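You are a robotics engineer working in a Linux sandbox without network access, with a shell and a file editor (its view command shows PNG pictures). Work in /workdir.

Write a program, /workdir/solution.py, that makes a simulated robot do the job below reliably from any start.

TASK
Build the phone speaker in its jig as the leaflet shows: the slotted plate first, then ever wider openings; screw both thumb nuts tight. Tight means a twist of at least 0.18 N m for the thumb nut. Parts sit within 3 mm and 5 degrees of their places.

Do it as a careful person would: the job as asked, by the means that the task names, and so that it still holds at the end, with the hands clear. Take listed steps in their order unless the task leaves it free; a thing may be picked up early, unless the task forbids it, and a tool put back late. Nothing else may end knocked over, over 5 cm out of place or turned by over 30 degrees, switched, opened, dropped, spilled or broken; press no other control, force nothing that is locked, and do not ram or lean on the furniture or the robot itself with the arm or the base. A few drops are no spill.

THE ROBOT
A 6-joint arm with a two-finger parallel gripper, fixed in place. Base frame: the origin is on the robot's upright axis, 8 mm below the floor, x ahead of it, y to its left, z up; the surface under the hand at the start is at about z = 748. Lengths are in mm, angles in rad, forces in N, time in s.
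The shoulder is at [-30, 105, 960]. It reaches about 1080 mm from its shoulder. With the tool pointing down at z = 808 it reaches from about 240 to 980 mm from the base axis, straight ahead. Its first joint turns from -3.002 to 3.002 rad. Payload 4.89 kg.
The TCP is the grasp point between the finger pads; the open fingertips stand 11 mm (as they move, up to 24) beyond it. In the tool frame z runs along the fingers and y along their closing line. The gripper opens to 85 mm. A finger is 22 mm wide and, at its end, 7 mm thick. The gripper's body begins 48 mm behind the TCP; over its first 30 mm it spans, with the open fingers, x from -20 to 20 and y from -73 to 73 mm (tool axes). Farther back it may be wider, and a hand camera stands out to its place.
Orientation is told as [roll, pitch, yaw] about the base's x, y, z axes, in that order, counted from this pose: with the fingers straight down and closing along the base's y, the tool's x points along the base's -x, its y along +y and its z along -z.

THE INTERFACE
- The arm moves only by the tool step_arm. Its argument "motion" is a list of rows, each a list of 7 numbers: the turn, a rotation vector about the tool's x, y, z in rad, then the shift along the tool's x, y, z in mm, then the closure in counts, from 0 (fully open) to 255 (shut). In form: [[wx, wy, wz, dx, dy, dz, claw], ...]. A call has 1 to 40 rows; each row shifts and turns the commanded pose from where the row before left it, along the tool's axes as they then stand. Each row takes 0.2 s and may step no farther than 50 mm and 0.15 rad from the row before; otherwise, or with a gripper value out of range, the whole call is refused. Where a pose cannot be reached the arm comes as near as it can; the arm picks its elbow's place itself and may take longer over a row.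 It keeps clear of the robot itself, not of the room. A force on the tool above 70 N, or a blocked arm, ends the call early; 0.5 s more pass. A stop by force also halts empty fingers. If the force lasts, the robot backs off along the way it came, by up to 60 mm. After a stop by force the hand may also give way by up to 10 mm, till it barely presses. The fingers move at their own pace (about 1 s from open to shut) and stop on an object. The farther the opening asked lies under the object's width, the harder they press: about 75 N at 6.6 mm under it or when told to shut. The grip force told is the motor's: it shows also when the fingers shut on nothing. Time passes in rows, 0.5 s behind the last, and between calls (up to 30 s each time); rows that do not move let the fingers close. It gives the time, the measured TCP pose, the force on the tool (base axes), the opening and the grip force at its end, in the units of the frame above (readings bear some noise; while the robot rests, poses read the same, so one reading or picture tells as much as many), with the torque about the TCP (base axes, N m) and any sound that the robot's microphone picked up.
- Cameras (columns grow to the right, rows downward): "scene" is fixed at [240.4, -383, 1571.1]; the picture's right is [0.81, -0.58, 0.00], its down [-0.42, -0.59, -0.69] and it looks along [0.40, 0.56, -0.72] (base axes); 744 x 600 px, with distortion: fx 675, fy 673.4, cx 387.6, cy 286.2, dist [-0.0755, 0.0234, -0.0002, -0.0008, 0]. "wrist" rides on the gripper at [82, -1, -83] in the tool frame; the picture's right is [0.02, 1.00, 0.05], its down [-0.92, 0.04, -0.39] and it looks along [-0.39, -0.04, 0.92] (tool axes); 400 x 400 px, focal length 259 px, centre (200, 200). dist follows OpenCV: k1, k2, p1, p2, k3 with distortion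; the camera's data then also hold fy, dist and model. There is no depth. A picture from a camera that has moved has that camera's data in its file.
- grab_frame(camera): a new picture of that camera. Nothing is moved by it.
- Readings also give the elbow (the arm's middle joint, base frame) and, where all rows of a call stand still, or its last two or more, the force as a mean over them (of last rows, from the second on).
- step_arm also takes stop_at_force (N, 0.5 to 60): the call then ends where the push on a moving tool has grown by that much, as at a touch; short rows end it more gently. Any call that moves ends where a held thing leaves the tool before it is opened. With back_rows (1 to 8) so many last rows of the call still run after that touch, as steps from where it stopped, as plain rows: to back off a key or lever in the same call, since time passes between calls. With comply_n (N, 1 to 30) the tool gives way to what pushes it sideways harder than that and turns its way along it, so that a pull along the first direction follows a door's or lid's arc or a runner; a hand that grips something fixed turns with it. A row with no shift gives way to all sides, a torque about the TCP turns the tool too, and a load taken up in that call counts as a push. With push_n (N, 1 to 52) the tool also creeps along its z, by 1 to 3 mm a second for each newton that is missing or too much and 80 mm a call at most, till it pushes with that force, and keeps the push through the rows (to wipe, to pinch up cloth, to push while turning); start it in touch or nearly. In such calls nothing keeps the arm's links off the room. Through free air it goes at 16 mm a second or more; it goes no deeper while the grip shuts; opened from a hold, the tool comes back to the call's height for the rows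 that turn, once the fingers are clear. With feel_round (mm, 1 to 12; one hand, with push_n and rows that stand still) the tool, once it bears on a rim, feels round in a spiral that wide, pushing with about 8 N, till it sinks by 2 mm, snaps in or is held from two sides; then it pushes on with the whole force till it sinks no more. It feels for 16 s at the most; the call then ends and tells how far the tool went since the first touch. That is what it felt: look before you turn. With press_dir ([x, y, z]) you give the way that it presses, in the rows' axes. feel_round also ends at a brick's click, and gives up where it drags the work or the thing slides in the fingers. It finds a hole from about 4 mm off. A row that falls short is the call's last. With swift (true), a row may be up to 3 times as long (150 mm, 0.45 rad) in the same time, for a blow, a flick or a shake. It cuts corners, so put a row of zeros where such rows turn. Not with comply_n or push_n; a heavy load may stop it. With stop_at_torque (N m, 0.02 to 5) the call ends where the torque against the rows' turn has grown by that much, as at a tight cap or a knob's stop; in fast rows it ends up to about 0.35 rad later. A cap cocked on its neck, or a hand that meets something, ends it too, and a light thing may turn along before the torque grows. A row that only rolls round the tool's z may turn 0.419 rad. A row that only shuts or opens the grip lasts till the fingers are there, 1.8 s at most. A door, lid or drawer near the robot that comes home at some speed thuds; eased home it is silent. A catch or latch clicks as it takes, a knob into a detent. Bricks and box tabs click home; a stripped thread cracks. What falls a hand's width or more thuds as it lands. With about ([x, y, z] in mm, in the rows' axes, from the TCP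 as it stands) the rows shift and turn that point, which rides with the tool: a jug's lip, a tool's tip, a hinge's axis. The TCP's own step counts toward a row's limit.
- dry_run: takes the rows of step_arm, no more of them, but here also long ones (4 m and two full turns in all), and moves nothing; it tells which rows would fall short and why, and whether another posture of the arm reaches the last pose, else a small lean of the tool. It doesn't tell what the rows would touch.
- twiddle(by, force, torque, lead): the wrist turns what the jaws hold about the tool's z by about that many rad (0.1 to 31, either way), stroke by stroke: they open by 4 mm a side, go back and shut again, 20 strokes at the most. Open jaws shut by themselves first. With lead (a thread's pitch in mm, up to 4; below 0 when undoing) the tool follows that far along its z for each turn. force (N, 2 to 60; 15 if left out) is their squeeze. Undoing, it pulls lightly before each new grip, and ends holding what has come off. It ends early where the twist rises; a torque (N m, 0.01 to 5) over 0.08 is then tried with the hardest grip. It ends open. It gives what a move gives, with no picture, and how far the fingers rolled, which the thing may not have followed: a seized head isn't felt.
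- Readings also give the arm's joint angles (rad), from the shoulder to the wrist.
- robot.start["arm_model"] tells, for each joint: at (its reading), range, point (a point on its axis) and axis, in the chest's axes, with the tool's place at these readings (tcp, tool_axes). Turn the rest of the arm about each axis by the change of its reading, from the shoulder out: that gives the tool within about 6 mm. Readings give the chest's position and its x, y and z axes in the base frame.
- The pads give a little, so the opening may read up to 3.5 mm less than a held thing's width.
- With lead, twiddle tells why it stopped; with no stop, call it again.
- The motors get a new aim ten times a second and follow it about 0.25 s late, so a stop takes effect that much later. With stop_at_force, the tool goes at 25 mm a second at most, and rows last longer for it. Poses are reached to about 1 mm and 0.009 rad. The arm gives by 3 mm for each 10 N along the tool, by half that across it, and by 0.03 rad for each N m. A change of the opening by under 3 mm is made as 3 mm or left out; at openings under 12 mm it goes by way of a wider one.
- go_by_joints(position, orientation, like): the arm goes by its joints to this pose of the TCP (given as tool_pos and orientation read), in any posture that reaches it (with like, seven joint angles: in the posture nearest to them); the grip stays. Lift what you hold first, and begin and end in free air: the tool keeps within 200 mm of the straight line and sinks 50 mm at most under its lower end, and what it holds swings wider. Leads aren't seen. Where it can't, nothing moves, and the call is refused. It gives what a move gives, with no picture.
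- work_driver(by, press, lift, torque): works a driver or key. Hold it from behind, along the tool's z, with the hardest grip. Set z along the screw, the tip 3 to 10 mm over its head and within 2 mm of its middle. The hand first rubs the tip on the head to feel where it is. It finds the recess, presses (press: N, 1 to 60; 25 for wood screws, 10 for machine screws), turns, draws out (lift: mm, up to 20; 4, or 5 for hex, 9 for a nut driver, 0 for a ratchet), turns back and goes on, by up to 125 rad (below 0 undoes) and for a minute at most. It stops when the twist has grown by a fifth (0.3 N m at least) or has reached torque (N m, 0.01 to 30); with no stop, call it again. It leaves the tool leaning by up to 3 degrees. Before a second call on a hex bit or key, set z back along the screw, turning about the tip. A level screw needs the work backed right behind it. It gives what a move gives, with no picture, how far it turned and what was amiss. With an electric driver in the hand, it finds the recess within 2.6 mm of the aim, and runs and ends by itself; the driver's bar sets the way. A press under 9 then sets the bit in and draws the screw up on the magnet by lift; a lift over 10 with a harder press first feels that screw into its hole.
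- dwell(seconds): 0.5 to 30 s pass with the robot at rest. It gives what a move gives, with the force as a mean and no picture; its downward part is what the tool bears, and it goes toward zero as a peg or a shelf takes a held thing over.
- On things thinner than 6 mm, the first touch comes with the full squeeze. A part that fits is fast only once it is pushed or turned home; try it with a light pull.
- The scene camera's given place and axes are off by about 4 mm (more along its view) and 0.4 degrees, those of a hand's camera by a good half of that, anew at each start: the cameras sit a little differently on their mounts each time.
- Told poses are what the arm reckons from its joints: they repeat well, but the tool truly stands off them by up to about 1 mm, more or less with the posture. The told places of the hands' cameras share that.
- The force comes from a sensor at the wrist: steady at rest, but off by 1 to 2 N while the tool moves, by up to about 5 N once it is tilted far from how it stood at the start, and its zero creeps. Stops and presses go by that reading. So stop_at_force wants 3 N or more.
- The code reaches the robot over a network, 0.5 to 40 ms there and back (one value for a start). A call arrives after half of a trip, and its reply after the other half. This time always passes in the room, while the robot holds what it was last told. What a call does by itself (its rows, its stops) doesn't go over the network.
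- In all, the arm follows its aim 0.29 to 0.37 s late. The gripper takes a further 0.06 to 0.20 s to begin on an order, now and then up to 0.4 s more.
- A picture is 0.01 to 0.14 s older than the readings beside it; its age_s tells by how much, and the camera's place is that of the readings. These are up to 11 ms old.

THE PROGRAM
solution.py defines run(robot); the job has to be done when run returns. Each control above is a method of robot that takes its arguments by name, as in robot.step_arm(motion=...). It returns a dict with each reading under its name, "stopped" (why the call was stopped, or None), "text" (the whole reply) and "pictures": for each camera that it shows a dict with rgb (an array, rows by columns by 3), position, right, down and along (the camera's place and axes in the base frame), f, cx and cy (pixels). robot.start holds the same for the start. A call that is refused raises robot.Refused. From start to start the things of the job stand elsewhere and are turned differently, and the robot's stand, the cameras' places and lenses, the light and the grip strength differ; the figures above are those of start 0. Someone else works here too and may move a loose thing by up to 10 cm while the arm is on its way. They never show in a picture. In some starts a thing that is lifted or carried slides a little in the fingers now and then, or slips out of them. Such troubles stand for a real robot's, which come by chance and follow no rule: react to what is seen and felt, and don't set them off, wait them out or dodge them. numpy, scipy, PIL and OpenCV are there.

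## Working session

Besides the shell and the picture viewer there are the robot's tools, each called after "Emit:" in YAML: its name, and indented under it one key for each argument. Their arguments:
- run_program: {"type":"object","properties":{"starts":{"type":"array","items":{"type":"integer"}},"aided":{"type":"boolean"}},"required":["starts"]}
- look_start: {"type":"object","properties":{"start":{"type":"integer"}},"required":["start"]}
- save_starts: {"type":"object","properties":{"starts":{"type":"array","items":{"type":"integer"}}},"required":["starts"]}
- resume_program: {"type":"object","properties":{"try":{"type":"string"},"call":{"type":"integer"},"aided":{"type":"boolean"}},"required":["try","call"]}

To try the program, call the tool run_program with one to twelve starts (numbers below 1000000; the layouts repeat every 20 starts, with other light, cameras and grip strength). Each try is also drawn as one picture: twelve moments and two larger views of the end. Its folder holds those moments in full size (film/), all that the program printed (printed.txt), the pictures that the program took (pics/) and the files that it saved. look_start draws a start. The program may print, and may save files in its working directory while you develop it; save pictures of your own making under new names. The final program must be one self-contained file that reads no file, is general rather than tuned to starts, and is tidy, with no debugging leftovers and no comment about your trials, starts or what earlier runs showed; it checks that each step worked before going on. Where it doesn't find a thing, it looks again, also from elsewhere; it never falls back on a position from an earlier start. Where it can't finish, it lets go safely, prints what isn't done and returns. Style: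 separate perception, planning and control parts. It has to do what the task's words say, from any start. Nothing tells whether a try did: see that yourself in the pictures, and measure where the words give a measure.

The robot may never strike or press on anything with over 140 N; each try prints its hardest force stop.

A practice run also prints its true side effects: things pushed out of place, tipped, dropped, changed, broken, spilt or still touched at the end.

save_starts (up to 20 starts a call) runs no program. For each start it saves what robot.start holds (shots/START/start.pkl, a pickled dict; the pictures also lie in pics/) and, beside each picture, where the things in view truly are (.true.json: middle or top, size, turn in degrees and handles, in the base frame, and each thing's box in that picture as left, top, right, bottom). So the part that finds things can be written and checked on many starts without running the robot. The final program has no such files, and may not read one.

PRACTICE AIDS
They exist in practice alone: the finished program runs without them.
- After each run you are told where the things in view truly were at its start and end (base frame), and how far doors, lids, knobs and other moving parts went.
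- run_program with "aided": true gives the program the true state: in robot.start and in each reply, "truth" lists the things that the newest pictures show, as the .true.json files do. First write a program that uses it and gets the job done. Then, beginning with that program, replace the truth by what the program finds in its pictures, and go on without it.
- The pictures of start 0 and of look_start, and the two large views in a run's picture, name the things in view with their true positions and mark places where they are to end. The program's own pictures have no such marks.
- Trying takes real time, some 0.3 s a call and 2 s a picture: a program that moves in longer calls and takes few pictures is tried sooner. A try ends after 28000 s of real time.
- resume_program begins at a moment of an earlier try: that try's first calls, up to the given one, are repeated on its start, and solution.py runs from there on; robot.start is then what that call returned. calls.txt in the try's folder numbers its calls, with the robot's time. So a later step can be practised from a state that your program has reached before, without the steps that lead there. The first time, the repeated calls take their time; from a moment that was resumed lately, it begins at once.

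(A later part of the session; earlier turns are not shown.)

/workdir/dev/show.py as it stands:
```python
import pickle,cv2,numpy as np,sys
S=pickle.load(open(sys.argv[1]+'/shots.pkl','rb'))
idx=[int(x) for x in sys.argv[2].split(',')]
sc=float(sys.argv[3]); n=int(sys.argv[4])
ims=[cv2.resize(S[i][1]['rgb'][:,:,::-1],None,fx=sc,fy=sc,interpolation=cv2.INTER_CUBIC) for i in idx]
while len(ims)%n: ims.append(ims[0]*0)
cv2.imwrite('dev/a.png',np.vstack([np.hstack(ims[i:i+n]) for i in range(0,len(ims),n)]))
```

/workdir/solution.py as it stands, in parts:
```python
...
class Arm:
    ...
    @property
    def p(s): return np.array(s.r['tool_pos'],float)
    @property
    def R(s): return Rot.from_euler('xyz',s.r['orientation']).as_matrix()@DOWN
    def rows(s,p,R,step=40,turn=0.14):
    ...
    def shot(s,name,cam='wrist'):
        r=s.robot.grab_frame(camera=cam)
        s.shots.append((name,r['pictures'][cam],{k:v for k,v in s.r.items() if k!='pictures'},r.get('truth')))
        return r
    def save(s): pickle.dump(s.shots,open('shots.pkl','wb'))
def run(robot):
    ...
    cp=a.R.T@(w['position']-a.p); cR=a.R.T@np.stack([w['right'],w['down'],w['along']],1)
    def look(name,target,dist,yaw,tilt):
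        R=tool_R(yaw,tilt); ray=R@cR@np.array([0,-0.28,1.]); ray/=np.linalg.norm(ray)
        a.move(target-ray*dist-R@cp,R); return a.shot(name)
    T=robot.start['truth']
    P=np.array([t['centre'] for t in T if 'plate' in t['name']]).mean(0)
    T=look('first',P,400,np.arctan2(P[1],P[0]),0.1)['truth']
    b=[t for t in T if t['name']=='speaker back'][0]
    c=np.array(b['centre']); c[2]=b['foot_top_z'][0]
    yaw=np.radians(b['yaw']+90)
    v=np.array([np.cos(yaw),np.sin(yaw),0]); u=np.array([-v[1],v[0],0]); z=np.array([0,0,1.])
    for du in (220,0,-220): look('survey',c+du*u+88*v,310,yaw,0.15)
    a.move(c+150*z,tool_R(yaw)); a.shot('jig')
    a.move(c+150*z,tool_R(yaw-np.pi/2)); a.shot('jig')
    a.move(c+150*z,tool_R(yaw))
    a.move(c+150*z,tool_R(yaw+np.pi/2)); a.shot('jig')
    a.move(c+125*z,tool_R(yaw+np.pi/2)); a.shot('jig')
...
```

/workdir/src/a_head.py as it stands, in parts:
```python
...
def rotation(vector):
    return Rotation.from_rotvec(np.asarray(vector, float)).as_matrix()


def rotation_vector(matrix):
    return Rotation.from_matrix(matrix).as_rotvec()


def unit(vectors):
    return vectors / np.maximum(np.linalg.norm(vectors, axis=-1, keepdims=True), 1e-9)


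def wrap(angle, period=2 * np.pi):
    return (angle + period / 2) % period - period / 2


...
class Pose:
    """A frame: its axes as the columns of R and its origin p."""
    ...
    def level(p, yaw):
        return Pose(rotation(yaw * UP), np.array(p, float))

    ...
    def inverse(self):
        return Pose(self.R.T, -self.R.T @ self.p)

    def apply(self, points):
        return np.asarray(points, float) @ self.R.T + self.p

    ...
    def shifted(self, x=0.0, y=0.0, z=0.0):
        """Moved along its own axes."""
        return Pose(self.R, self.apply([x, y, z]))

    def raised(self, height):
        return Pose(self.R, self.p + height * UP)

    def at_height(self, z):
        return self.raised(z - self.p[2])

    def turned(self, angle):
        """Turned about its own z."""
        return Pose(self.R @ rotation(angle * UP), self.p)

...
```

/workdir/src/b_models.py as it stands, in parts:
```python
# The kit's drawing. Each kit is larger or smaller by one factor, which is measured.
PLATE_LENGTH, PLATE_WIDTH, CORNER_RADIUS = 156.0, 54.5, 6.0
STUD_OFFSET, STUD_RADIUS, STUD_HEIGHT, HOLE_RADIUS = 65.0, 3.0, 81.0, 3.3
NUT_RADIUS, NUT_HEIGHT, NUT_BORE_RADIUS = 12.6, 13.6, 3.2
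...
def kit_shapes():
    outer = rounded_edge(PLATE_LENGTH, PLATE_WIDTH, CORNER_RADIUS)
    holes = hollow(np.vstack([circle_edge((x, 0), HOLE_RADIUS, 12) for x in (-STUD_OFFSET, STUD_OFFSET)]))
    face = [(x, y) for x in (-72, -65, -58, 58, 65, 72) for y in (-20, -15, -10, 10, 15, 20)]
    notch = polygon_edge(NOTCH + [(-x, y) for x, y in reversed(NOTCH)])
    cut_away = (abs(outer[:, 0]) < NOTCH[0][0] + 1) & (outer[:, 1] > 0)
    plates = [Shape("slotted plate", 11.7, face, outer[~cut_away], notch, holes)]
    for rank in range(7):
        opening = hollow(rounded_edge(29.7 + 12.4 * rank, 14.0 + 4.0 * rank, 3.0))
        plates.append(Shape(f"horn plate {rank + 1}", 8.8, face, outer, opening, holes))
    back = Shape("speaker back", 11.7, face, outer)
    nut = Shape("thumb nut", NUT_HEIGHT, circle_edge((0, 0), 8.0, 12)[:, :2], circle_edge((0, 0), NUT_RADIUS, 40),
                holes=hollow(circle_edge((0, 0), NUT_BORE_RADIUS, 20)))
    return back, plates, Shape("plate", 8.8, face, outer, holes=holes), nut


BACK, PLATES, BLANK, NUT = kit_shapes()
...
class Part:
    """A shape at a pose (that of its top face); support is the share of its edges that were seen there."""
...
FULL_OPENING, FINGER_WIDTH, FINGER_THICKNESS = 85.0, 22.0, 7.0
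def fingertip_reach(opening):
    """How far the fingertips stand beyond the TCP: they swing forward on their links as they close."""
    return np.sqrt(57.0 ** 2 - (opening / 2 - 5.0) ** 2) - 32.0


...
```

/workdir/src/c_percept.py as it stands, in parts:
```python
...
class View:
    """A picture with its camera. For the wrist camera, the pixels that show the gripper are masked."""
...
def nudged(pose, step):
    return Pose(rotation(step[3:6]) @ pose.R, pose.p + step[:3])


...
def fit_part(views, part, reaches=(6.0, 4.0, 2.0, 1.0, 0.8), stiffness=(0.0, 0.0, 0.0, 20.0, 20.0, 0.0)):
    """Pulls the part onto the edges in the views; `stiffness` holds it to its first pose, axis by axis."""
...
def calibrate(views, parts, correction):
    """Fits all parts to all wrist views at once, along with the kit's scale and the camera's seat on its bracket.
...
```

```bash
cd /workdir; sed -i 's/rounded_edge(29.7 + 12.4 \* rank, 14.0 + 4.0 \* rank, 3.0)/rounded_edge(29.6 + 12.5 * rank, 13.9 + 4.07 * rank, 3.3)/; s/156.0, 54.5, 6.0/156.0, 54.6, 6.3/; s/65.0, 3.0, 81.0, 3.3/65.0, 3.0, 81.0, 3.1/' src/b_models.py
cat > src/e_arm.py <<'E'
# ======================================================================================
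# Control
# ======================================================================================

class StepFailed(Exception):
    """A step did not work; the hand is left in a state from which the step can be tried again."""


class Arm:
    """Moves the tool to poses in the base frame and keeps the newest readings."""

    def __init__(self, robot):
        self.robot = robot
        self.reading = robot.start
        self.aim = self.pose
        self.claw = self.counts(self.opening)
        self.correction = Pose()
        self.mount = self.pose.inverse() @ self.look().told

    @property
    def pose(self):
        turn = Rotation.from_euler("xyz", self.reading["orientation"]).as_matrix()
        return Pose(turn @ FINGERS_DOWN, np.array(self.reading["tool_pos"], float))

    @property
    def force(self):
        return np.array(self.reading["force"], float)

    @property
    def opening(self):
        return float(self.reading["grip_width"])

    @staticmethod
    def counts(opening):
        return int(np.clip(round(255 * (1 - opening / FULL_OPENING)), 0, 255))

    def look(self):
        picture = self.robot.grab_frame(camera="wrist")["pictures"]["wrist"]
        return View(picture, self.pose, self.opening, self.correction)

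    def look_from_scene(self):
        return View(self.robot.grab_frame(camera="scene")["pictures"]["scene"])

    def move(self, *waypoints, step=35.0, **options):
        """Goes through the waypoints; returns False if the arm was stopped on the way."""
        poses = [self.aim]
        for waypoint in waypoints:
            poses += interpolate(poses[-1], waypoint, step)
        changes = [before.inverse() @ after for before, after in zip(poses, poses[1:])]
        rows = [[*rotation_vector(change.R).tolist(), *change.p.tolist(), self.claw] for change in changes]
        for first in range(0, len(rows), 40):
            self.reading = self.robot.step_arm(motion=rows[first:first + 40], **options)
            if self.reading["stopped"]:
                self.aim = self.pose
                return False
        self.aim = poses[-1]
        return True

    def set_opening(self, opening):
        self.claw = self.counts(opening)
        self.move(self.aim)

    def rest(self):
        """Stands still for a moment and returns the mean force on the tool."""
        self.move(self.aim, self.aim, self.aim)
        return self.force

    def twiddle(self, **options):
        self.reading = self.robot.twiddle(**options)
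        self.aim, self.claw = self.pose, self.counts(self.opening)
        return self.reading


E
cat > src/d_plan.py <<'E'
# ======================================================================================
# Planning
# ======================================================================================

def tool_pose(position, yaw, lean=0.0):
    """The tool pointing down; a lean above zero turns the wrist camera toward the vertical."""
    return Pose(rotation(yaw * UP) @ FINGERS_DOWN @ rotation([0, lean, 0]), np.array(position, float))


def arm_heading(position):
    """About the angle of the arm's first joint when the tool is at this position."""
    x, y = position[0] - 60.0, position[1]
    return np.arctan2(y, x) - np.arcsin(min(1.0, 135.0 / np.hypot(x, y)))


def wrist_turn(pose):
    """About how far the arm's last joint stands from the middle of its range at this tool pose."""
    return wrap(pose.yaw + np.pi - arm_heading(pose.p))


def interpolate(start, end, step, turn=0.13):
    """Poses along the straight line to `end`, turning the way that keeps the last joint within its range."""
    sweep = wrist_turn(end) - wrist_turn(start) + wrap(arm_heading(end.p) - arm_heading(start.p))
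    lean = rotation_vector(start.R.T @ rotation(-sweep * UP) @ end.R)
    count = int(np.ceil(max(1, np.linalg.norm(end.p - start.p) / step, (abs(sweep) + np.linalg.norm(lean)) / turn)))
    return [Pose(rotation(share * sweep * UP) @ start.R @ rotation(share * lean), start.p + share * (end.p - start.p))
            for share in np.arange(1, count + 1) / count]


def viewpoint(mount, target, distance, yaw, lean=0.15):
    """The tool pose from which the wrist camera has the target in the middle of its unobstructed field."""
    camera = tool_pose(np.zeros(3), yaw, lean) @ mount
    return tool_pose(target - camera.apply(distance * unit(np.array([0.0, -0.25, 1.0]))), yaw, lean)


E
cat > dev/wrap.py <<'E'


# ---- development recorder ----
import pickle as _pickle, time as _time, traceback as _tb
np.set_printoptions(precision=2, suppress=True, linewidth=200)
_LOG = []
def log(*a): _LOG.append(' '.join(str(x) for x in a))
def fp(p): return f"{p.p} rv{np.degrees(rotation_vector(rotation(-p.yaw*UP)@p.R@(np.eye(3) if p.R[2,2]>0 else np.diag([1,-1,-1.]))))[:2]} yaw {np.degrees(p.yaw):.2f}"
class _Rec:
    def __init__(s, robot):
        s._r = robot; s.start = robot.start; s.Refused = robot.Refused; s.shots = []; s.last = robot.start; s.n = 0
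    def __getattr__(s, name):
        f = getattr(s._r, name)
        def call(**kw):
            r = f(**kw); s.n += 1
            if name == 'grab_frame':
                s.shots.append((s.n, r['pictures'][kw['camera']], {k: v for k, v in s.last.items() if k != 'pictures'}, r.get('truth')))
                log(f"  #{s.n} shot {len(s.shots)-1} {kw['camera']}")
            elif name != 'dry_run':
                s.last = r
                std = ('t:', 'tool_pos', 'orientation', 'force:', 'torque:', 'grip_', 'joint', 'elbow', 'chest', 'truth')
                extra = ' | '.join(l for l in r['text'].splitlines() if not l.startswith(std))
                o = {k: (round(v, 2) if isinstance(v, float) else v) for k, v in kw.items() if k != 'motion'}
                log(f"  #{s.n} t{r['t']} {name[:4]}{len(kw.get('motion', []))} {o or ''} p{r['tool_pos']} o{r['orientation']} F{r['force']} T{r['torque']} w{r['grip_width']} g{r['grip_force']} {extra}".replace(', ', ','))
            return r
        return call
_run = run
def run(robot):
    rec = _Rec(robot); t0 = _time.time()
    try:
        _run(rec)
    except BaseException:
        log(_tb.format_exc()); raise
    finally:
        log('real', _time.time() - t0)
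        open('log.txt', 'w').write('\n'.join(_LOG) + '\n'); _pickle.dump(rec.shots, open('shots.pkl', 'wb'))
E
cat > dev/x1.py <<'E'
def run(robot):
    arm=Arm(robot)
    T=robot.start['truth']
    b=[t for t in T if t['name']=='speaker back'][0]
    pl=[t for t in T if 'plate' in t['name']]
    parts=[Part(sh,Pose.level(np.array(t['centre'])+[0,0,t['size'][2]/2],np.radians(t['yaw'])),1.0) for sh,t in zip(PLATES,pl)]
    jig=Pose.level([*b['centre'][:2],b['foot_top_z'][0]+12],np.radians(b['yaw']))
    parts.append(Part(BACK,jig,1.0))
    h=jig.yaw+np.pi/2; views=[]
    for u in (-220,0,220):
        arm.move(viewpoint(arm.mount,jig.apply([u,70,0]),320,h)); views.append(arm.look())
    for p,y,l in (([0,110,140],0,.3),([0,-70,120],0,-.3),([0,0,125],-np.pi/2,0),([0,0,125],0,0),([0,0,125],np.pi/2,0)):
        arm.move(tool_pose(jig.apply(p),h+y,l)); arm.rest(); views.append(arm.look())
    arm.correction,parts=calibrate(views,parts,Pose())
    s=parts[0].scale
    log('corr',arm.correction.p,'scale',s*156,'jig',fp(parts[-1].pose))
    back=fit_part([arm.look()],replace(parts[-1],pose=Pose.level(parts[-1].pose.p,parts[-1].pose.yaw)),stiffness=(0,0,0,1e9,1e9,0))
    log('back',fp(back.pose),back.support)
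    jig=back.pose
    for w in (14,25,54,66):
        arm.set_opening(w)
        q=tool_pose(jig.apply([325,150,0]),h+np.pi/2)
        arm.move(q.raised(125),q.raised(25)); arm.move(q.raised(-5),step=1,stop_at_force=4); F=arm.rest()
        log('touch',w,arm.opening,arm.pose.p[2],F,'tip z',arm.pose.p[2]-fingertip_reach(arm.opening))
        if w==14:
            for i in range(3): arm.move(arm.aim.raised(-1))
        arm.move(q.raised(125))
    FLIP=Pose(np.diag([1.,-1,-1]))
    def settle(target):
        for i in range(3):
            e=target.p-arm.pose.p; w=rotation_vector(target.R@arm.pose.R.T)
            log('   settle',e,w*1000)
            if np.abs(e).max()<0.55 and np.abs(w).max()<0.005: break
            arm.move(nudged(arm.aim,0.6*np.r_[e,w]))
    top=jig.p[2]
    for k,part in enumerate(parts[:8]):
        pose=part.pose
        if k and np.cos(pose.yaw-jig.yaw)<0: part=replace(part,pose=pose.turned(np.pi))
        width,y=((27.3-11.6)*s,-(27.3+11.6)/2*s) if k==0 else (PLATE_WIDTH*s,0)
        G=lambda part: part.pose.shifted(0,y,fingertip_reach(width)-part.thickness+2.0)@FLIP
        arm.claw=arm.counts(width+12)
        arm.move(arm.aim.at_height(jig.p[2]+135),G(part).at_height(jig.p[2]+135),G(part).raised(30))
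        part=fit_part([arm.look()],part); log('PLATE',k,fp(part.pose),part.support)
        arm.move(G(part),step=5,stop_at_force=8); settle(G(part))
        arm.set_opening(width-5)
        log('expected in hand',fp(arm.pose.inverse()@part.pose))
        inh=arm.pose.inverse()@part.pose
        goal=jig.raised(STUD_HEIGHT*s+part.thickness+6)
        arm.move(arm.aim.raised(10),arm.aim.at_height(jig.p[2]+135),(goal@inh.inverse()).at_height(jig.p[2]+135),goal@inh.inverse())
        held=fit_part([arm.look()],replace(part,pose=arm.pose@inh)); inh=arm.pose.inverse()@held.pose
        log('in hand',fp(inh),held.support)
        arm.move(goal@inh.inverse()); settle(goal@inh.inverse()); arm.rest()
        log('plate vs jig',fp(jig.inverse()@arm.pose@inh))
        ok=arm.move(arm.aim.raised(-18),step=1,stop_at_force=12); arm.rest()
        log('entered',ok,fp(jig.inverse()@arm.pose@inh)); arm.look()
        if not ok:
            arm.move(arm.aim,arm.aim,push_n=10,feel_round=3); log('felt',fp(jig.inverse()@arm.pose@inh)); arm.look()
        dz=top+part.thickness-(arm.pose@inh).p[2]
        ok=arm.move(arm.aim.raised(dz-5),step=3,stop_at_force=10); arm.rest()
        log('down',ok,fp(jig.inverse()@arm.pose@inh),'exp',top+part.thickness-jig.p[2])
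        arm.set_opening(width+12)
        arm.move(arm.aim.at_height(jig.p[2]+125))
        top+=part.thickness
        q=fit_part([arm.look()],replace(part,pose=jig.at_height(top))); log('SEATED',fp(jig.inverse()@q.pose),q.support)
    for t,side in zip([t for t in T if 'nut' in t['name']],(-1,1)):
        nut=Part(NUT,Pose.level(np.array(t['centre'])+[0,0,7],h),s)
        G=lambda nut: tool_pose(nut.pose.p+UP*(fingertip_reach(25)-7),h)
        arm.claw=arm.counts(40)
        arm.move(arm.aim.at_height(jig.p[2]+135),G(nut).at_height(jig.p[2]+135),G(nut).raised(20).shifted(x=-60)); v1=arm.look()
        arm.move(G(nut).raised(15)); nut=fit_part([v1,arm.look()],nut,stiffness=(0,0,0,1e9,1e9,1e9)); log('NUT',fp(nut.pose),nut.support)
        arm.move(G(nut),step=5,stop_at_force=8); settle(G(nut)); arm.set_opening(20)
        inh=arm.pose.inverse()@nut.pose; log('expected in hand',fp(inh))
        tip=jig.apply([side*STUD_OFFSET*s,0,STUD_HEIGHT*s]); goal=Pose.level(tip+UP*(nut.thickness+5),h)
        arm.move(arm.aim.at_height(jig.p[2]+135),(goal@inh.inverse()).at_height(jig.p[2]+135),goal@inh.inverse())
        held=fit_part([arm.look()],replace(nut,pose=arm.pose@inh),stiffness=(0,0,0,1e9,1e9,1e9)); inh=arm.pose.inverse()@held.pose
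        log('in hand',fp(inh),held.support)
        arm.move(goal@inh.inverse()); settle(goal@inh.inverse()); arm.rest()
        ok=arm.move(arm.aim.raised(-15),step=1,stop_at_force=5); arm.rest()
        log('nut on',ok,fp(jig.inverse()@arm.pose@inh)); arm.look()
        for i in range(3):
            r=arm.twiddle(by=31,lead=1.0,torque=0.25); log(r['stopped'],[k for k in r]); arm.look()
        arm.claw=arm.counts(45)
        arm.move(arm.aim.at_height(jig.p[2]+135)); arm.look()
E
cat src/*.py dev/x1.py dev/wrap.py > solution.py
```

```text
(no output)
```

Emit:
run_program:
  starts: [7]
  aided: true

```text
start 7: the program ran to its end; ended at 540 s after 261 calls; force stops 1, the hardest at 97 N; side effects: none; picture: runs/005_start7/film.png
truly, at the start (base frame, mm): phone slot plate middle [634.0, -107.0, 776.0], turned 96.0 degrees; horn plate middle [560.0, 288.0, 774.0], turned 102.0 degrees; horn plate middle [829.0, -82.0, 774.0], turned 100.0 degrees; horn plate middle [777.0, 133.0, 774.0], turned 99.0 degrees; horn plate middle [641.0, 300.0, 774.0], turned -78.0 degrees; horn plate middle [750.0, 327.0, 774.0], turned -78.0 degrees; horn plate middle [737.0, -93.0, 774.0], turned -78.0 degrees; horn plate middle [703.0, 109.0, 774.0], turned -78.0 degrees; thumb nut middle [586.0, 438.0, 770.0], turned 86.0 degrees; thumb nut middle [695.0, -239.0, 770.0], turned -67.0 degrees; speaker back middle [603.0, 89.0, 810.0], turned -78.0 degrees; grey project board middle [691.0, 106.0, 757.0], turned -78.0 degrees
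truly, at the end (base frame, mm): phone slot plate middle [604.0, 88.0, 781.0], turned -79.0 degrees; horn plate middle [604.0, 88.0, 791.0], turned 102.0 degrees; horn plate middle [604.0, 89.0, 800.0], turned 102.0 degrees; horn plate middle [604.0, 88.0, 809.0], turned 102.0 degrees; horn plate middle [483.0, 62.0, 748.0], turned -79.0 degrees; horn plate middle [604.0, 88.0, 818.0], turned -78.0 degrees; horn plate middle [604.0, 88.0, 827.0], turned -78.0 degrees; horn plate middle [604.0, 88.0, 836.0], turned -78.0 degrees; thumb nut middle [469.0, 166.0, 755.0], turned -120.0 degrees; thumb nut middle [617.0, 23.0, 856.0], turned 173.0 degrees; speaker back middle [604.0, 88.0, 810.0], turned -78.0 degrees; grey project board middle [691.0, 107.0, 757.0], turned -78.0 degrees; speaker leaflet middle [934.0, 192.0, 876.0], turned -77.0 degrees
```

```bash
cd /workdir; grep -v shot runs/005_start7/log.txt | sed -n '14,85p' | cut -c1-230 | sed 's/ o\[[^]]*\]//; s/stop_at_force/saf/'
```

```text
corr [-0.94 -0.11  2.28] scale 160.28866395103503 jig [602.33  88.22 773.97] rv[-0.54  0.2 ] yaw -78.43
back [601.93  89.24 776.46] rv[ 0. -0.] yaw -78.41 0.8525641025641025
  #24 t30.3 step1  p[603.8,88.8,900.5] F[-0.6,-0.1,0.1] T[0.01,-0.08,0.0] w14.4 g0.1 mean force: [-0.52,-0.2,0.18]
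  #25 t33.7 step14  p[814.1,-199.3,801.3] F[-0.9,-0.5,0.6] T[0.06,-0.14,0.02] w14.4 g0.0 
  #26 t37.8 step30 {'saf': 4} p[813.8,-199.2,786.9] F[-0.3,0.2,0.7] T[-0.02,-0.03,0.01] w14.4 g0.1 stopped in row 18: the force on the tool changed by as much as was asked; the commanded pose now lies on 
  #27 t39.0 step3  p[813.8,-199.3,786.9] F[-0.5,0.4,0.9] T[-0.06,-0.06,0.01] w14.4 g0.1 mean force: [-0.27,0.26,0.76]
touch 14 14.4 786.9 [-0.5  0.4  0.9] tip z 761.9424719637518
  #28 t39.9 step1  p[813.9,-199.3,786.9] F[-0.4,0.6,3.4] T[-0.07,0.02,0.01] w14.4 g0.7 
  #29 t40.7 step1  p[813.9,-199.3,786.9] F[-0.9,0.6,5.3] T[-0.03,0.04,0.0] w14.4 g0.4 
  #30 t41.5 step1  p[813.9,-199.3,786.9] F[-1.7,1.0,7.2] T[-0.04,0.02,0.01] w14.4 g0.8 
  #31 t42.9 step4  p[814.1,-198.3,901.9] F[-0.5,-0.2,0.0] T[0.03,-0.06,-0.01] w14.4 g0.0 
  #32 t43.9 step1  p[814.9,-198.9,901.0] F[0.0,-0.2,0.9] T[0.02,0.01,-0.02] w25.2 g0.1 mean force: [-0.19,-0.27,0.56]
  #33 t45.3 step4  p[814.8,-198.6,801.0] F[0.2,-0.3,0.4] T[0.03,0.02,0.01] w25.2 g0.2 
  #34 t49.6 step30 {'saf': 4} p[814.7,-198.6,786.4] F[0.0,-0.2,1.2] T[0.0,-0.01,0.02] w25.2 g0.1 stopped in row 19: the force on the tool changed by as much as was asked; the commanded pose now lies on th
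  #35 t50.8 step3  p[814.7,-198.6,786.4] F[-0.4,-0.1,0.7] T[0.01,-0.06,0.02] w25.2 g0.0 mean force: [-0.26,-0.29,0.68]
touch 25 25.2 786.4 [-0.4 -0.1  0.7] tip z 761.9089387601897
  #36 t52.2 step4  p[813.7,-199.2,901.1] F[-0.8,0.1,-0.1] T[-0.01,-0.1,0.0] w25.2 g0.0 
  #37 t53.6 step1  p[813.8,-199.2,901.4] F[-0.9,-0.1,0.4] T[0.02,-0.11,-0.01] w54.4 g0.0 mean force: [-0.87,-0.1,0.07]
  #38 t55.0 step4  p[814.5,-199.6,801.5] F[-0.7,-0.3,0.7] T[0.04,-0.1,0.02] w54.4 g0.0 
  #39 t60.2 step30 {'saf': 4} p[814.5,-199.4,782.8] F[-0.4,0.0,0.6] T[0.0,-0.07,0.01] w54.4 g0.0 stopped in row 23: the force on the tool changed by as much as was asked; the commanded pose now lies on th
  #40 t61.5 step3  p[814.5,-199.4,782.8] F[-0.6,-0.5,0.6] T[0.08,-0.07,0.01] w54.4 g0.1 mean force: [-0.51,-0.21,0.66]
touch 54 54.4 782.8 [-0.6 -0.5  0.6] tip z 762.3008571498543
  #41 t62.9 step4  p[813.7,-198.7,901.0] F[-0.1,0.0,-0.2] T[0.01,-0.03,0.0] w54.4 g0.1 
  #42 t64.1 step1  p[813.8,-198.8,901.3] F[0.0,-0.1,-0.3] T[0.0,0.0,0.0] w66.5 g0.1 mean force: [-0.05,-0.08,-0.39]
  #43 t65.5 step4  p[813.9,-199.1,801.4] F[0.2,0.1,0.6] T[-0.01,0.03,0.01] w66.5 g0.1 
  #44 t71.0 step30 {'saf': 4} p[814.0,-198.7,779.8] F[-0.1,-0.2,1.1] T[0.02,-0.01,0.02] w66.5 g0.1 stopped in row 25: the force on the tool changed by as much as was asked; the commanded pose now lies on 
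  #45 t72.2 step3  p[814.1,-198.7,779.8] F[-0.6,-0.3,0.4] T[0.04,-0.06,0.02] w66.5 g0.3 mean force: [-0.41,-0.29,0.65]
touch 66 66.5 779.8 [-0.6 -0.3  0.4] tip z 762.2930560426115
  #46 t73.6 step4  p[813.4,-199.1,901.2] F[-0.2,-0.4,0.1] T[0.06,-0.01,0.01] w66.5 g0.0 
  #47 t80.0 step29  p[651.7,-106.2,825.8] F[-0.6,0.5,0.1] T[-0.07,-0.08,0.03] w28.3 g0.1 
PLATE 0 [ 633.21 -107.65  780.43] rv[0.54 0.27] yaw 96.46 0.9904761904761905
  #49 t82.1 step7 {'saf': 8} p[652.4,-106.4,794.7] F[-0.6,0.2,1.4] T[-0.04,-0.09,0.02] w28.3 g0.0 
   settle [0.8  1.09 0.44] [-1.99  2.13  0.95]
  #50 t82.9 step1  p[653.1,-105.6,795.9] F[-0.4,0.0,0.6] T[0.0,-0.06,0.02] w28.3 g0.0 
   settle [ 0.1   0.29 -0.76] [6.3  0.05 0.96]
  #51 t83.7 step1  p[653.0,-105.3,794.8] F[-0.5,0.1,0.3] T[-0.01,-0.07,0.02] w28.3 g0.0 
   settle [ 0.2  -0.01  0.34] [-2.21  4.12  0.94]
  #52 t85.1 step1  p[653.0,-105.4,794.9] F[-0.4,-0.1,0.6] T[0.0,-0.07,0.02] w16.1 g54.2 mean force: [-0.35,-0.3,0.59]
expected in hand [  0.03 -19.82  14.61] rv[ 0.13 -0.04] yaw -0.05
  #53 t91.9 step31  p[581.8,85.2,891.4] F[-0.6,-0.4,-0.1] T[0.05,-0.07,0.0] w16.1 g54.0 
in hand [  0.5  -19.99  14.85] rv[ 2.08 -0.77] yaw 0.07 0.8340686274509805
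  #55 t92.8 step1  p[583.0,85.8,892.2] F[0.1,0.1,-0.4] T[-0.02,0.04,-0.01] w16.1 g54.7 
   settle [-0.25  0.2   1.07] [0.28 1.32 4.89]
  #56 t93.6 step1  p[582.8,85.8,892.2] F[0.2,0.0,-0.4] T[0.0,0.04,0.0] w16.1 g54.9 
   settle [-0.05  0.2   1.07] [-0.12  3.28  2.86]
  #57 t94.4 step1  p[583.0,85.8,893.0] F[-0.8,-0.1,-0.4] T[0.01,-0.1,-0.01] w16.1 g54.0 
   settle [-0.25  0.2   0.27] [-0.12  3.28  2.86]
  #58 t95.6 step3  p[583.0,85.8,893.0] F[-0.2,-0.2,-0.4] T[0.02,-0.02,-0.01] w16.1 g54.1 mean force: [-0.59,0.02,-0.44]
plate vs jig [  0.33   0.22 101.  ] rv[ 0.07 -0.03] yaw -0.22
  #59 t99.8 step18 {'saf': 12} p[582.0,85.7,875.3] F[0.0,-0.2,0.1] T[0.01,-0.03,-0.02] w16.1 g54.5 
  #60 t101.0 step3  p[582.0,85.7,875.4] F[0.1,-0.2,0.2] T[0.03,-0.02,-0.02] w16.1 g54.7 mean force: [0.14,0.08,0.03]
entered True [ 0.09 -0.77 83.4 ] rv[ 0.07 -0.03] yaw 0.18
  #62 t106.9 step26 {'saf': 10} p[582.5,84.2,801.6] F[0.9,0.9,3.6] T[0.28,-0.18,-0.08] w16.1 g54.2 
  #63 t108.1 step3  p[582.5,84.1,801.6] F[0.9,1.0,3.9] T[0.25,-0.19,-0.07] w16.1 g53.7 mean force: [0.82,1.03,3.81]
down True [ 1.69 -0.48  9.75] rv[0.53 0.37] yaw 0.07 exp 12.021649796327665
  #64 t109.3 step1  p[581.7,84.3,800.1] F[-0.1,0.9,0.7] T[-0.12,-0.01,0.0] w27.6 g0.0 mean force: [0.23,0.65,1.22]
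  #65 t110.6 step3  p[581.4,84.5,901.1] F[-0.3,0.0,-0.3] T[-0.01,-0.03,-0.02] w27.6 g0.0 
SEATED [ 1.63 -1.31  8.67] rv[0.21 0.52] yaw -0.04 0.925
  #67 t113.3 step10  p[558.9,286.7,820.9] F[-0.8,-0.4,0.4] T[0.05,-0.11,0.0] w67.6 g0.1 
PLATE 1 [559.56 288.08 777.77] rv[ 0.11 -0.02] yaw -78.47 0.9916666666666666
  #69 t115.3 step7 {'saf': 8} p[558.9,286.5,790.4] F[-0.2,0.3,0.7] T[-0.04,-0.01,0.01] w67.6 g0.0 
   settle [0.63 1.58 0.45] [2.93 3.72 6.1 ]
  #70 t116.1 step1  p[559.8,287.5,790.8] F[0.6,0.0,-0.4] T[0.01,0.09,0.0] w67.6 g0.0 
   settle [-0.27  0.58  0.05] [-0.98 -2.17 -4.89]
  #71 t116.9 step1  p[559.7,287.4,790.7] F[0.2,0.4,-0.1] T[-0.05,0.05,0.0] w67.6 g0.0 
   settle [-0.17  0.68  0.15] [-1.97 -2.37  6.11]
  #72 t117.8 step1  p[558.5,287.7,790.7] F[-0.3,0.4,0.5] T[-0.05,-0.03,0.0] w67.6 g0.0 
  #73 t119.8 step1  p[558.8,288.0,790.9] F[0.0,0.4,0.4] T[-0.07,0.0,-0.01] w55.9 g47.6 mean force: [-0.21,0.27,0.54]
expected in hand [ 0.03 -0.69 13.14] rv[-0.18 -0.21] yaw 0.28
  #74 t122.9 step12  p[599.6,87.4,888.3] F[-0.6,-0.3,-0.9] T[0.04,-0.09,0.0] w55.9 g47.7 
in hand [ 0.1   0.5  13.22] rv[ 0.07 -0.3 ] yaw 0.17 0.9916666666666666
  #76 t123.8 step1  p[601.0,88.1,887.9] F[-0.7,0.5,-0.3] T[-0.08,-0.11,0.0] w55.9 g47.0 
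```

View /workdir/runs/005_start7/film.png

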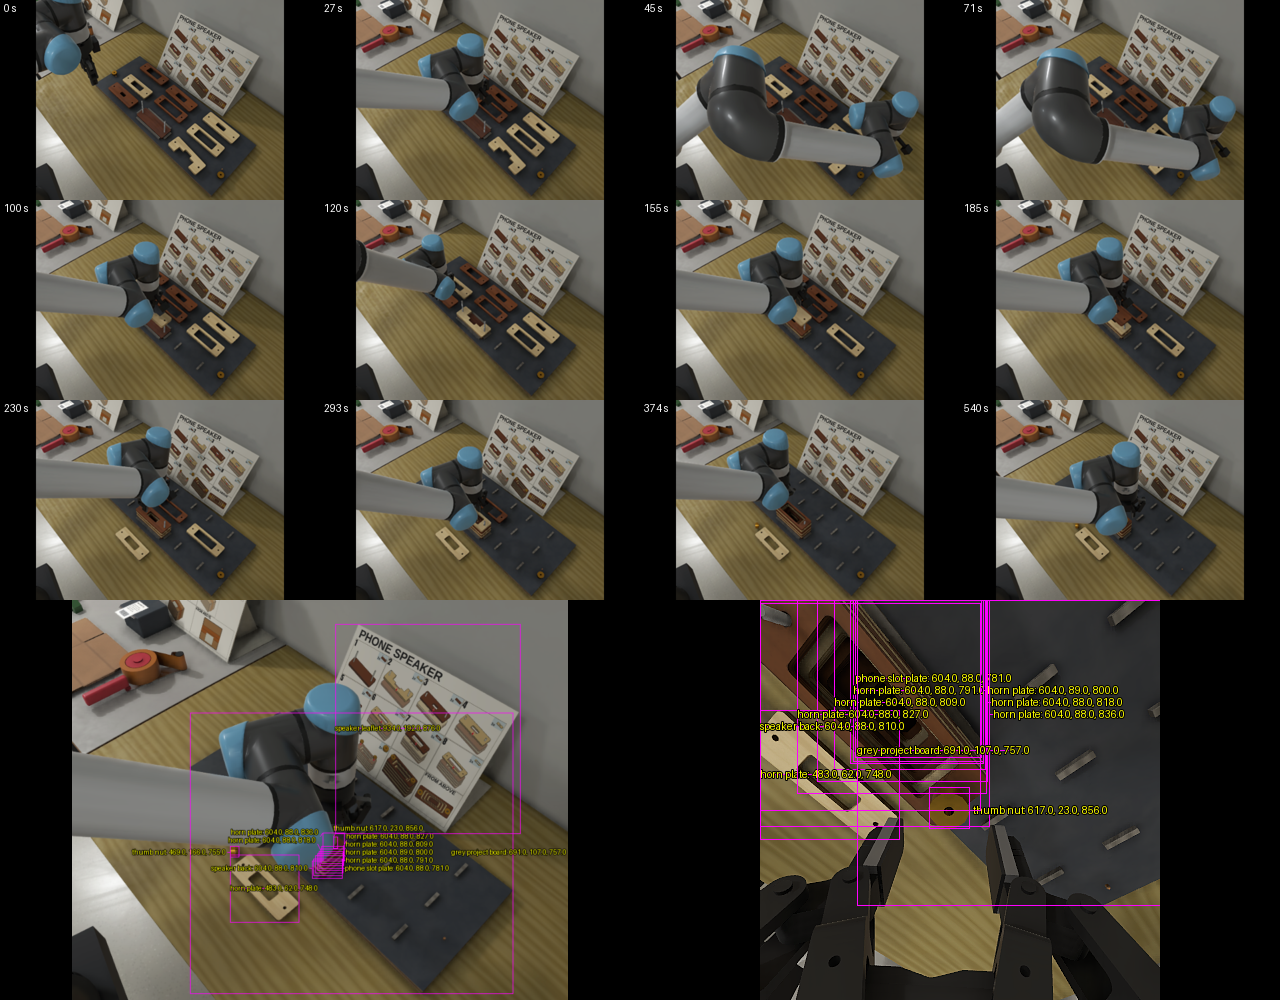

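```bash
cd /workdir; L=runs/005_start7/log.txt; grep -E '^(PLATE|in hand|plate vs|entered|felt|down|SEATED|NUT|nut on)' $L | cut -c1-120; echo; awk '/^PLATE 4/,/^PLATE 5/' $L | grep -v -E 'shot|settle' | tail -14 | sed 's/ o\[[^]]*\]//; s/stop_at_force/saf/; s/mean force.*//' | cut -c1-420;  awk '/^nut on/,/^xxx/' $L | grep -E 'twid|force.: 5' | sed 's/ o\[[^]]*\]//; s/stop_at_force/saf/' | cut -c1-520; tail -1 $L
```

```text
PLATE 0 [ 633.21 -107.65  780.43] rv[0.54 0.27] yaw 96.46 0.9904761904761905
in hand [  0.5  -19.99  14.85] rv[ 2.08 -0.77] yaw 0.07 0.8340686274509805
plate vs jig [  0.33   0.22 101.  ] rv[ 0.07 -0.03] yaw -0.22
entered True [ 0.09 -0.77 83.4 ] rv[ 0.07 -0.03] yaw 0.18
down True [ 1.69 -0.48  9.75] rv[0.53 0.37] yaw 0.07 exp 12.021649796327665
SEATED [ 1.63 -1.31  8.67] rv[0.21 0.52] yaw -0.04 0.925
PLATE 1 [559.56 288.08 777.77] rv[ 0.11 -0.02] yaw -78.47 0.9916666666666666
in hand [ 0.1   0.5  13.22] rv[ 0.07 -0.3 ] yaw 0.17 0.9916666666666666
plate vs jig [ 0.17 -0.73 98.83] rv[-0.33  0.07] yaw 0.05
entered True [ 0.27 -0.75 80.63] rv[-0.33  0.07] yaw 0.05
down True [ 0.46 -0.19 18.22] rv[0.07 0.13] yaw 0.05 exp 21.06357442946296
SEATED [ 1.   -0.39 17.78] rv[0.06 0.04] yaw -0.00 0.9121794871794873
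PLATE 2 [827.46 -82.02 777.72] rv[-0.06  0.14] yaw -79.74 0.9478260869565217
in hand [ 0.01  0.32 12.87] rv[ 0.6  -0.57] yaw -0.20 0.852994257588187
plate vs jig [ 0.21  0.85 97.78] rv[-0.38 -0.23] yaw -0.10
entered True [ 0.36  0.62 80.28] rv[-0.38 -0.23] yaw -0.10
down True [ 1.25 -0.03 27.28] rv[-0.09  0.17] yaw -0.04 exp 30.105499062598255
SEATED [ 0.92 -0.59 26.69] rv[-0.09  0.24] yaw -0.05 0.8782051282051283
PLATE 3 [775.77 132.49 777.08] rv[-0.18  0.33] yaw -81.19 0.9008841732979664
in hand [ 0.16  0.44 13.32] rv[0.5  0.04] yaw 0.22 0.8284091954022988
plate vs jig [-0.2   0.06 98.13] rv[-0.13  0.07] yaw 0.00
entered True [-0.05 -0.17 80.53] rv[-0.13  0.07] yaw 0.00
down True [-0.37  0.12 35.42] rv[0.04 0.36] yaw 0.12 exp 39.14742369573355
SEATED [ 0.01 -0.35 35.17] rv[0.4  0.63] yaw 0.11 0.8271883289124669
PLATE 4 [640.03 300.18 777.97] rv[ 0.26 -0.34] yaw -77.81 0.95
in hand [ 1.33 -1.99 17.98] rv[ 9.41 -2.05] yaw 0.36 0.3049019607843137
plate vs jig [ 0.45  0.45 97.92] rv[0.72 0.2 ] yaw -0.04
entered True [ 1.14  1.33 80.42] rv[0.72 0.2 ] yaw -0.04
down True [ 0.75  2.05 43.52] rv[0.83 0.26] yaw -0.04 exp 48.189348328868846
SEATED [-0.78 -0.76 51.37] rv[21.27 -0.53] yaw 0.26 0.4788461538461539
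PLATE 5 [749.03 326.74 778.07] rv[0.79 0.07] yaw -78.44 0.8904761904761905
in hand [-0.02  0.48 13.4 ] rv[-0.37  0.22] yaw 0.04 0.8511904761904763
plate vs jig [ 0.03  0.31 98.43] rv[ 0.14 -0.1 ] yaw -0.05
entered True [ 0.01  0.73 80.23] rv[ 0.14 -0.1 ] yaw -0.05
down True [ 0.13  0.8  52.33] rv[ 0.14 -0.1 ] yaw -0.05 exp 57.23127296200414
SEATED [ 0.27  0.53 45.17] rv[-0.09 -0.31] yaw -0.01 0.8327838827838827
PLATE 6 [735.92 -92.65 777.6 ] rv[0.08 0.15] yaw -78.47 0.8
in hand [ 0.09 -0.19 14.13] rv[-0.1  -0.34] yaw -0.04 0.7878777740604439
plate vs jig [-0.03  0.34 98.41] rv[ 0.01 -0.18] yaw 0.04
entered False [ 0.13  0.64 87.41] rv[ 0.13 -0.18] yaw 0.04
felt [ 0.31 -0.06 61.31] rv[-0.1  -0.18] yaw -0.65
down True [ 0.21 -0.04 61.31] rv[-0.1  -0.18] yaw -0.65 exp 66.27319759513944
SEATED [ 0.15 -1.19 53.79] rv[-0.15  0.08] yaw -0.10 0.6787153322867608
PLATE 7 [701.8  108.67 778.03] rv[0.74 0.15] yaw -78.42 0.821529888551165
in hand [-0.19  0.19 13.43] rv[0.08 0.26] yaw -0.09 0.8309523809523809
plate vs jig [-0.11  0.   98.21] rv[0.31 0.14] yaw -0.09
entered True [-0.29  0.14 79.71] rv[0.31 0.14] yaw -0.09
down True [-0.38  0.16 70.91] rv[0.31 0.14] yaw -0.09 exp 75.31512222827473
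SEATED [ 0.29  0.13 62.11] rv[0.42 1.01] yaw 0.07 0.6480769230769231
NUT [585.47 438.   776.18] rv[0. 0.] yaw 12.00 1.0
in hand [-1.76  0.37 19.83] rv[ 0.   -0.11] yaw 179.97 1.0
nut on False [-66.84  -0.05  91.81] rv[-0.11 -0.17] yaw 90.52
NUT [ 694.4  -239.06  775.85] rv[-0.  0.] yaw 12.00 0.9916666666666667
in hand [-0.68  0.3  19.56] rv[ 0.23 -0.29] yaw 179.92 0.9696969696969697
nut on False [67.1   0.7  89.28] rv[ 0.23 -0.  ] yaw 90.29

  #144 t217.1 step1  p[602.9,91.0,892.4] F[-0.3,0.2,0.0] T[-0.05,-0.04,-0.01] w51.6 g0.1 
  #145 t218.3 step3  p[602.8,90.9,892.4] F[-0.1,0.0,-0.2] T[-0.03,-0.02,-0.02] w51.6 g0.0 
plate vs jig [ 0.45  0.45 97.92] rv[0.72 0.2 ] yaw -0.04
  #146 t222.5 step18 {'saf': 12} p[603.9,90.4,874.8] F[-0.9,-0.5,0.2] T[0.06,-0.11,-0.01] w51.6 g0.2 
  #147 t223.7 step3  p[603.8,90.4,874.9] F[-0.7,0.0,0.3] T[0.0,-0.09,0.0] w51.6 g0.0 
entered True [ 1.14  1.33 80.42] rv[0.72 0.2 ] yaw -0.04
  #149 t227.0 step13 {'saf': 10} p[604.4,90.9,838.1] F[-1.1,0.8,2.8] T[-0.09,-0.08,0.03] w51.1 g0.1 
  #150 t228.2 step3  p[604.4,90.9,838.0] F[-1.1,0.5,2.7] T[-0.07,-0.12,0.02] w51.6 g0.0 
down True [ 0.75  2.05 43.52] rv[0.83 0.26] yaw -0.04 exp 48.189348328868846
  #151 t229.2 step1  p[604.2,90.8,836.8] F[-0.8,-0.5,0.8] T[0.09,-0.13,-0.01] w68.4 g0.1 
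  #152 t230.2 step2  p[603.6,90.9,901.3] F[-0.7,-0.1,0.2] T[0.01,-0.1,-0.02] w68.4 g0.0 
SEATED [-0.78 -0.76 51.37] rv[21.27 -0.53] yaw 0.26 0.4788461538461539
  #154 t233.2 step12  p[749.8,326.6,820.0] F[0.1,0.8,0.1] T[-0.11,0.01,0.0] w68.4 g0.1 
PLATE 5 [749.03 326.74 778.07] rv[0.79 0.07] yaw -78.44 0.8904761904761905
  #230 t374.1 twid0 {'by': 31,'lead': 1.0,'torque': 0.25} p[586.8,154.4,884.3] F[-1.4,-0.1,0.8] T[0.01,-0.18,0.01] w0.0 g67.4 mean force: [-1.29,-0.31,0.69] | fingers rolled: 5.934 | strokes: 3 | stopped: the grip shut on nothing
  #232 t376.3 twid0 {'by': 31,'lead': 1.0,'torque': 0.25} p[586.8,154.4,884.3] F[-1.2,-0.1,0.7] T[0.01,-0.15,0.01] w0.0 g67.5 mean force: [-1.25,-0.32,0.7] | fingers rolled: 0.0 | strokes: 0 | stopped: the jaws are shut,and hold nothing
  #234 t378.4 twid0 {'by': 31,'lead': 1.0,'torque': 0.25} p[586.8,154.5,884.3] F[-1.1,-0.3,0.8] T[0.04,-0.13,0.0] w0.0 g67.1 mean force: [-1.29,-0.29,0.67] | fingers rolled: 0.0 | strokes: 0 | stopped: the jaws are shut,and hold nothing
  #251 t401.1 step15 {'saf': 5} p[615.5,23.2,885.3] F[-0.2,-0.1,0.9] T[0.04,-0.03,-0.02] w25.2 g47.0 stopped in row 15: the force on the tool changed by as much as was asked; the commanded pose now lies on the row's line,as far along as the tool got
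  #254 t469.0 twid0 {'by': 31,'lead': 1.0,'torque': 0.25} p[615.5,24.1,885.8] F[-0.1,-0.2,0.9] T[0.02,0.0,-0.02] w36.8 g0.0 mean force: [-0.24,-0.2,1.08] | fingers rolled: 18.675 | strokes: 7
  #256 t536.4 twid0 {'by': 31,'lead': 1.0,'torque': 0.25} p[616.0,23.1,886.7] F[-2.8,0.6,5.1] T[-0.08,0.07,-0.01] w0.0 g66.0 stops so far: 1,the hardest at 97 N | stopped: the force on the tool passed its limit at 97 N (the readings are from after the stop); the commanded pose is now the measured one | fingers rolled: 14.783 | strokes: 6
  #258 t538.5 twid0 {'by': 31,'lead': 1.0,'torque': 0.25} p[616.1,23.1,886.8] F[-0.5,0.0,1.1] T[0.0,-0.01,0.0] w0.0 g66.4 mean force: [-0.7,0.21,1.32] | stops so far: 1,the hardest at 97 N | fingers rolled: 0.0 | strokes: 0 | stopped: the jaws are shut,and hold nothing
real 810.7324132919312
```

```bash
cd /workdir; L=runs/005_start7/log.txt; awk '/^PLATE 4/,/^in hand/' $L | tail -5 | cut -c1-420; grep -E '#(22[6-9]|23[01]|25[2-9]|26[01]|54|75|140) ' $L | cut -c1-150; grep -B3 -A3 felt $L | cut -c1-450
```

```text
  #138 t210.4 step1  p[640.0,300.0,791.5] o[-0.005,0.002,1.787] F[-1.0,-0.1,1.9] T[-0.17,-0.05,-0.04] w55.9 g50.9 mean force: [-0.61,0.24,0.7]
expected in hand [-0.19  0.   13.53] rv[-0.02  0.23] yaw 0.20
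  #139 t214.0 step13  p[599.1,86.2,889.8] o[-0.002,-0.005,1.771] F[-1.2,0.1,0.0] T[-0.03,-0.16,0.0] w50.4 g0.1 stopped in row 13: the held thing left the tool; the commanded pose is now the measured one
  #140 shot 27 wrist
in hand [ 1.33 -1.99 17.98] rv[ 9.41 -2.05] yaw 0.36 0.3049019607843137
  #54 shot 11 wrist
  #75 shot 15 wrist
  #140 shot 27 wrist
  #226 t338.0 step3  p[586.8,154.0,898.4] o[-0.002,-0.005,0.211] F[-1.2,0.8,0.3] T[-0.12,-0.17,-0.02] w24.8 g46.8 mean force: [-1.34,0.96,0.16]
  #227 t341.2 step15 {'stop_at_force': 5} p[586.7,154.0,888.1] o[-0.002,-0.005,0.211] F[-0.7,0.7,1.1] T[-0.08,-0.1,0.0] w24.0 g43.0 stopped in row 13:
  #228 t342.4 step3  p[586.7,154.0,888.1] o[-0.002,-0.005,0.211] F[-0.8,0.3,0.7] T[-0.05,-0.1,0.0] w24.0 g43.3 mean force: [-0.66,0.49,1.17]
  #229 shot 46 wrist
  #230 t374.1 twid0 {'by': 31,'lead': 1.0,'torque': 0.25} p[586.8,154.4,884.3] o[0.007,-0.002,0.552] F[-1.4,-0.1,0.8] T[0.01,-0.18,0.01] w0.0 g67.4 me
  #231 shot 47 wrist
  #252 t402.3 step3  p[615.4,23.2,885.3] o[0.0,-0.005,0.206] F[-0.3,-0.6,0.3] T[0.19,0.05,-0.02] w25.2 g47.1 mean force: [-0.51,-0.41,0.58]
  #253 shot 54 wrist
  #254 t469.0 twid0 {'by': 31,'lead': 1.0,'torque': 0.25} p[615.5,24.1,885.8] o[0.002,0.007,-2.763] F[-0.1,-0.2,0.9] T[0.02,0.0,-0.02] w36.8 g0.0 mean
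  #255 shot 55 wrist
  #256 t536.4 twid0 {'by': 31,'lead': 1.0,'torque': 0.25} p[616.0,23.1,886.7] o[0.005,0.005,-2.143] F[-2.8,0.6,5.1] T[-0.08,0.07,-0.01] w0.0 g66.0 sto
  #257 shot 56 wrist
  #258 t538.5 twid0 {'by': 31,'lead': 1.0,'torque': 0.25} p[616.1,23.1,886.8] o[0.005,0.007,-2.14] F[-0.5,0.0,1.1] T[0.0,-0.01,0.0] w0.0 g66.4 mean fo
  #259 shot 57 wrist
  #260 t540.0 step1  p[615.9,23.2,911.4] o[0.007,0.007,-2.14] F[0.2,0.2,-0.2] T[-0.02,0.06,-0.02] w44.9 g0.1 stops so far: 1,the hardest at 97 N
  #261 shot 58 wrist
entered False [ 0.13  0.64 87.41] rv[ 0.13 -0.18] yaw 0.04
  #186 shot 36 wrist
  #187 t293.5 step2 {'push_n': 10,'feel_round': 3} p[601.7,89.1,851.9] o[0.0,0.009,1.761] F[0.1,-0.9,10.0] T[0.0,0.04,-0.03] w49.6 g3.0 mean force: [-0.5,-0.37,7.75] | the tool went since the first touch: [-0.8,-0.1,0.7]
felt [ 0.31 -0.06 61.31] rv[-0.1  -0.18] yaw -0.65
  #188 shot 37 wrist
  #189 t294.3 step1 {'stop_at_force': 10} p[601.7,89.1,851.9] o[0.0,0.009,1.761] F[0.3,-0.8,10.1] T[-0.02,0.07,-0.01] w49.6 g3.6 mean force: [0.23,-0.71,10.17]
  #190 t295.5 step3  p[601.7,89.2,851.9] o[0.0,0.009,1.761] F[0.1,-0.4,10.0] T[-0.05,0.05,-0.03] w49.6 g2.8 mean force: [0.21,-0.66,10.14]
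```

```bash
cd /workdir; python3 dev/show.py runs/005_start7 11,15,27,36,45,46,47,54,55,56,58,37 1 4
```

```text
(no output)
```

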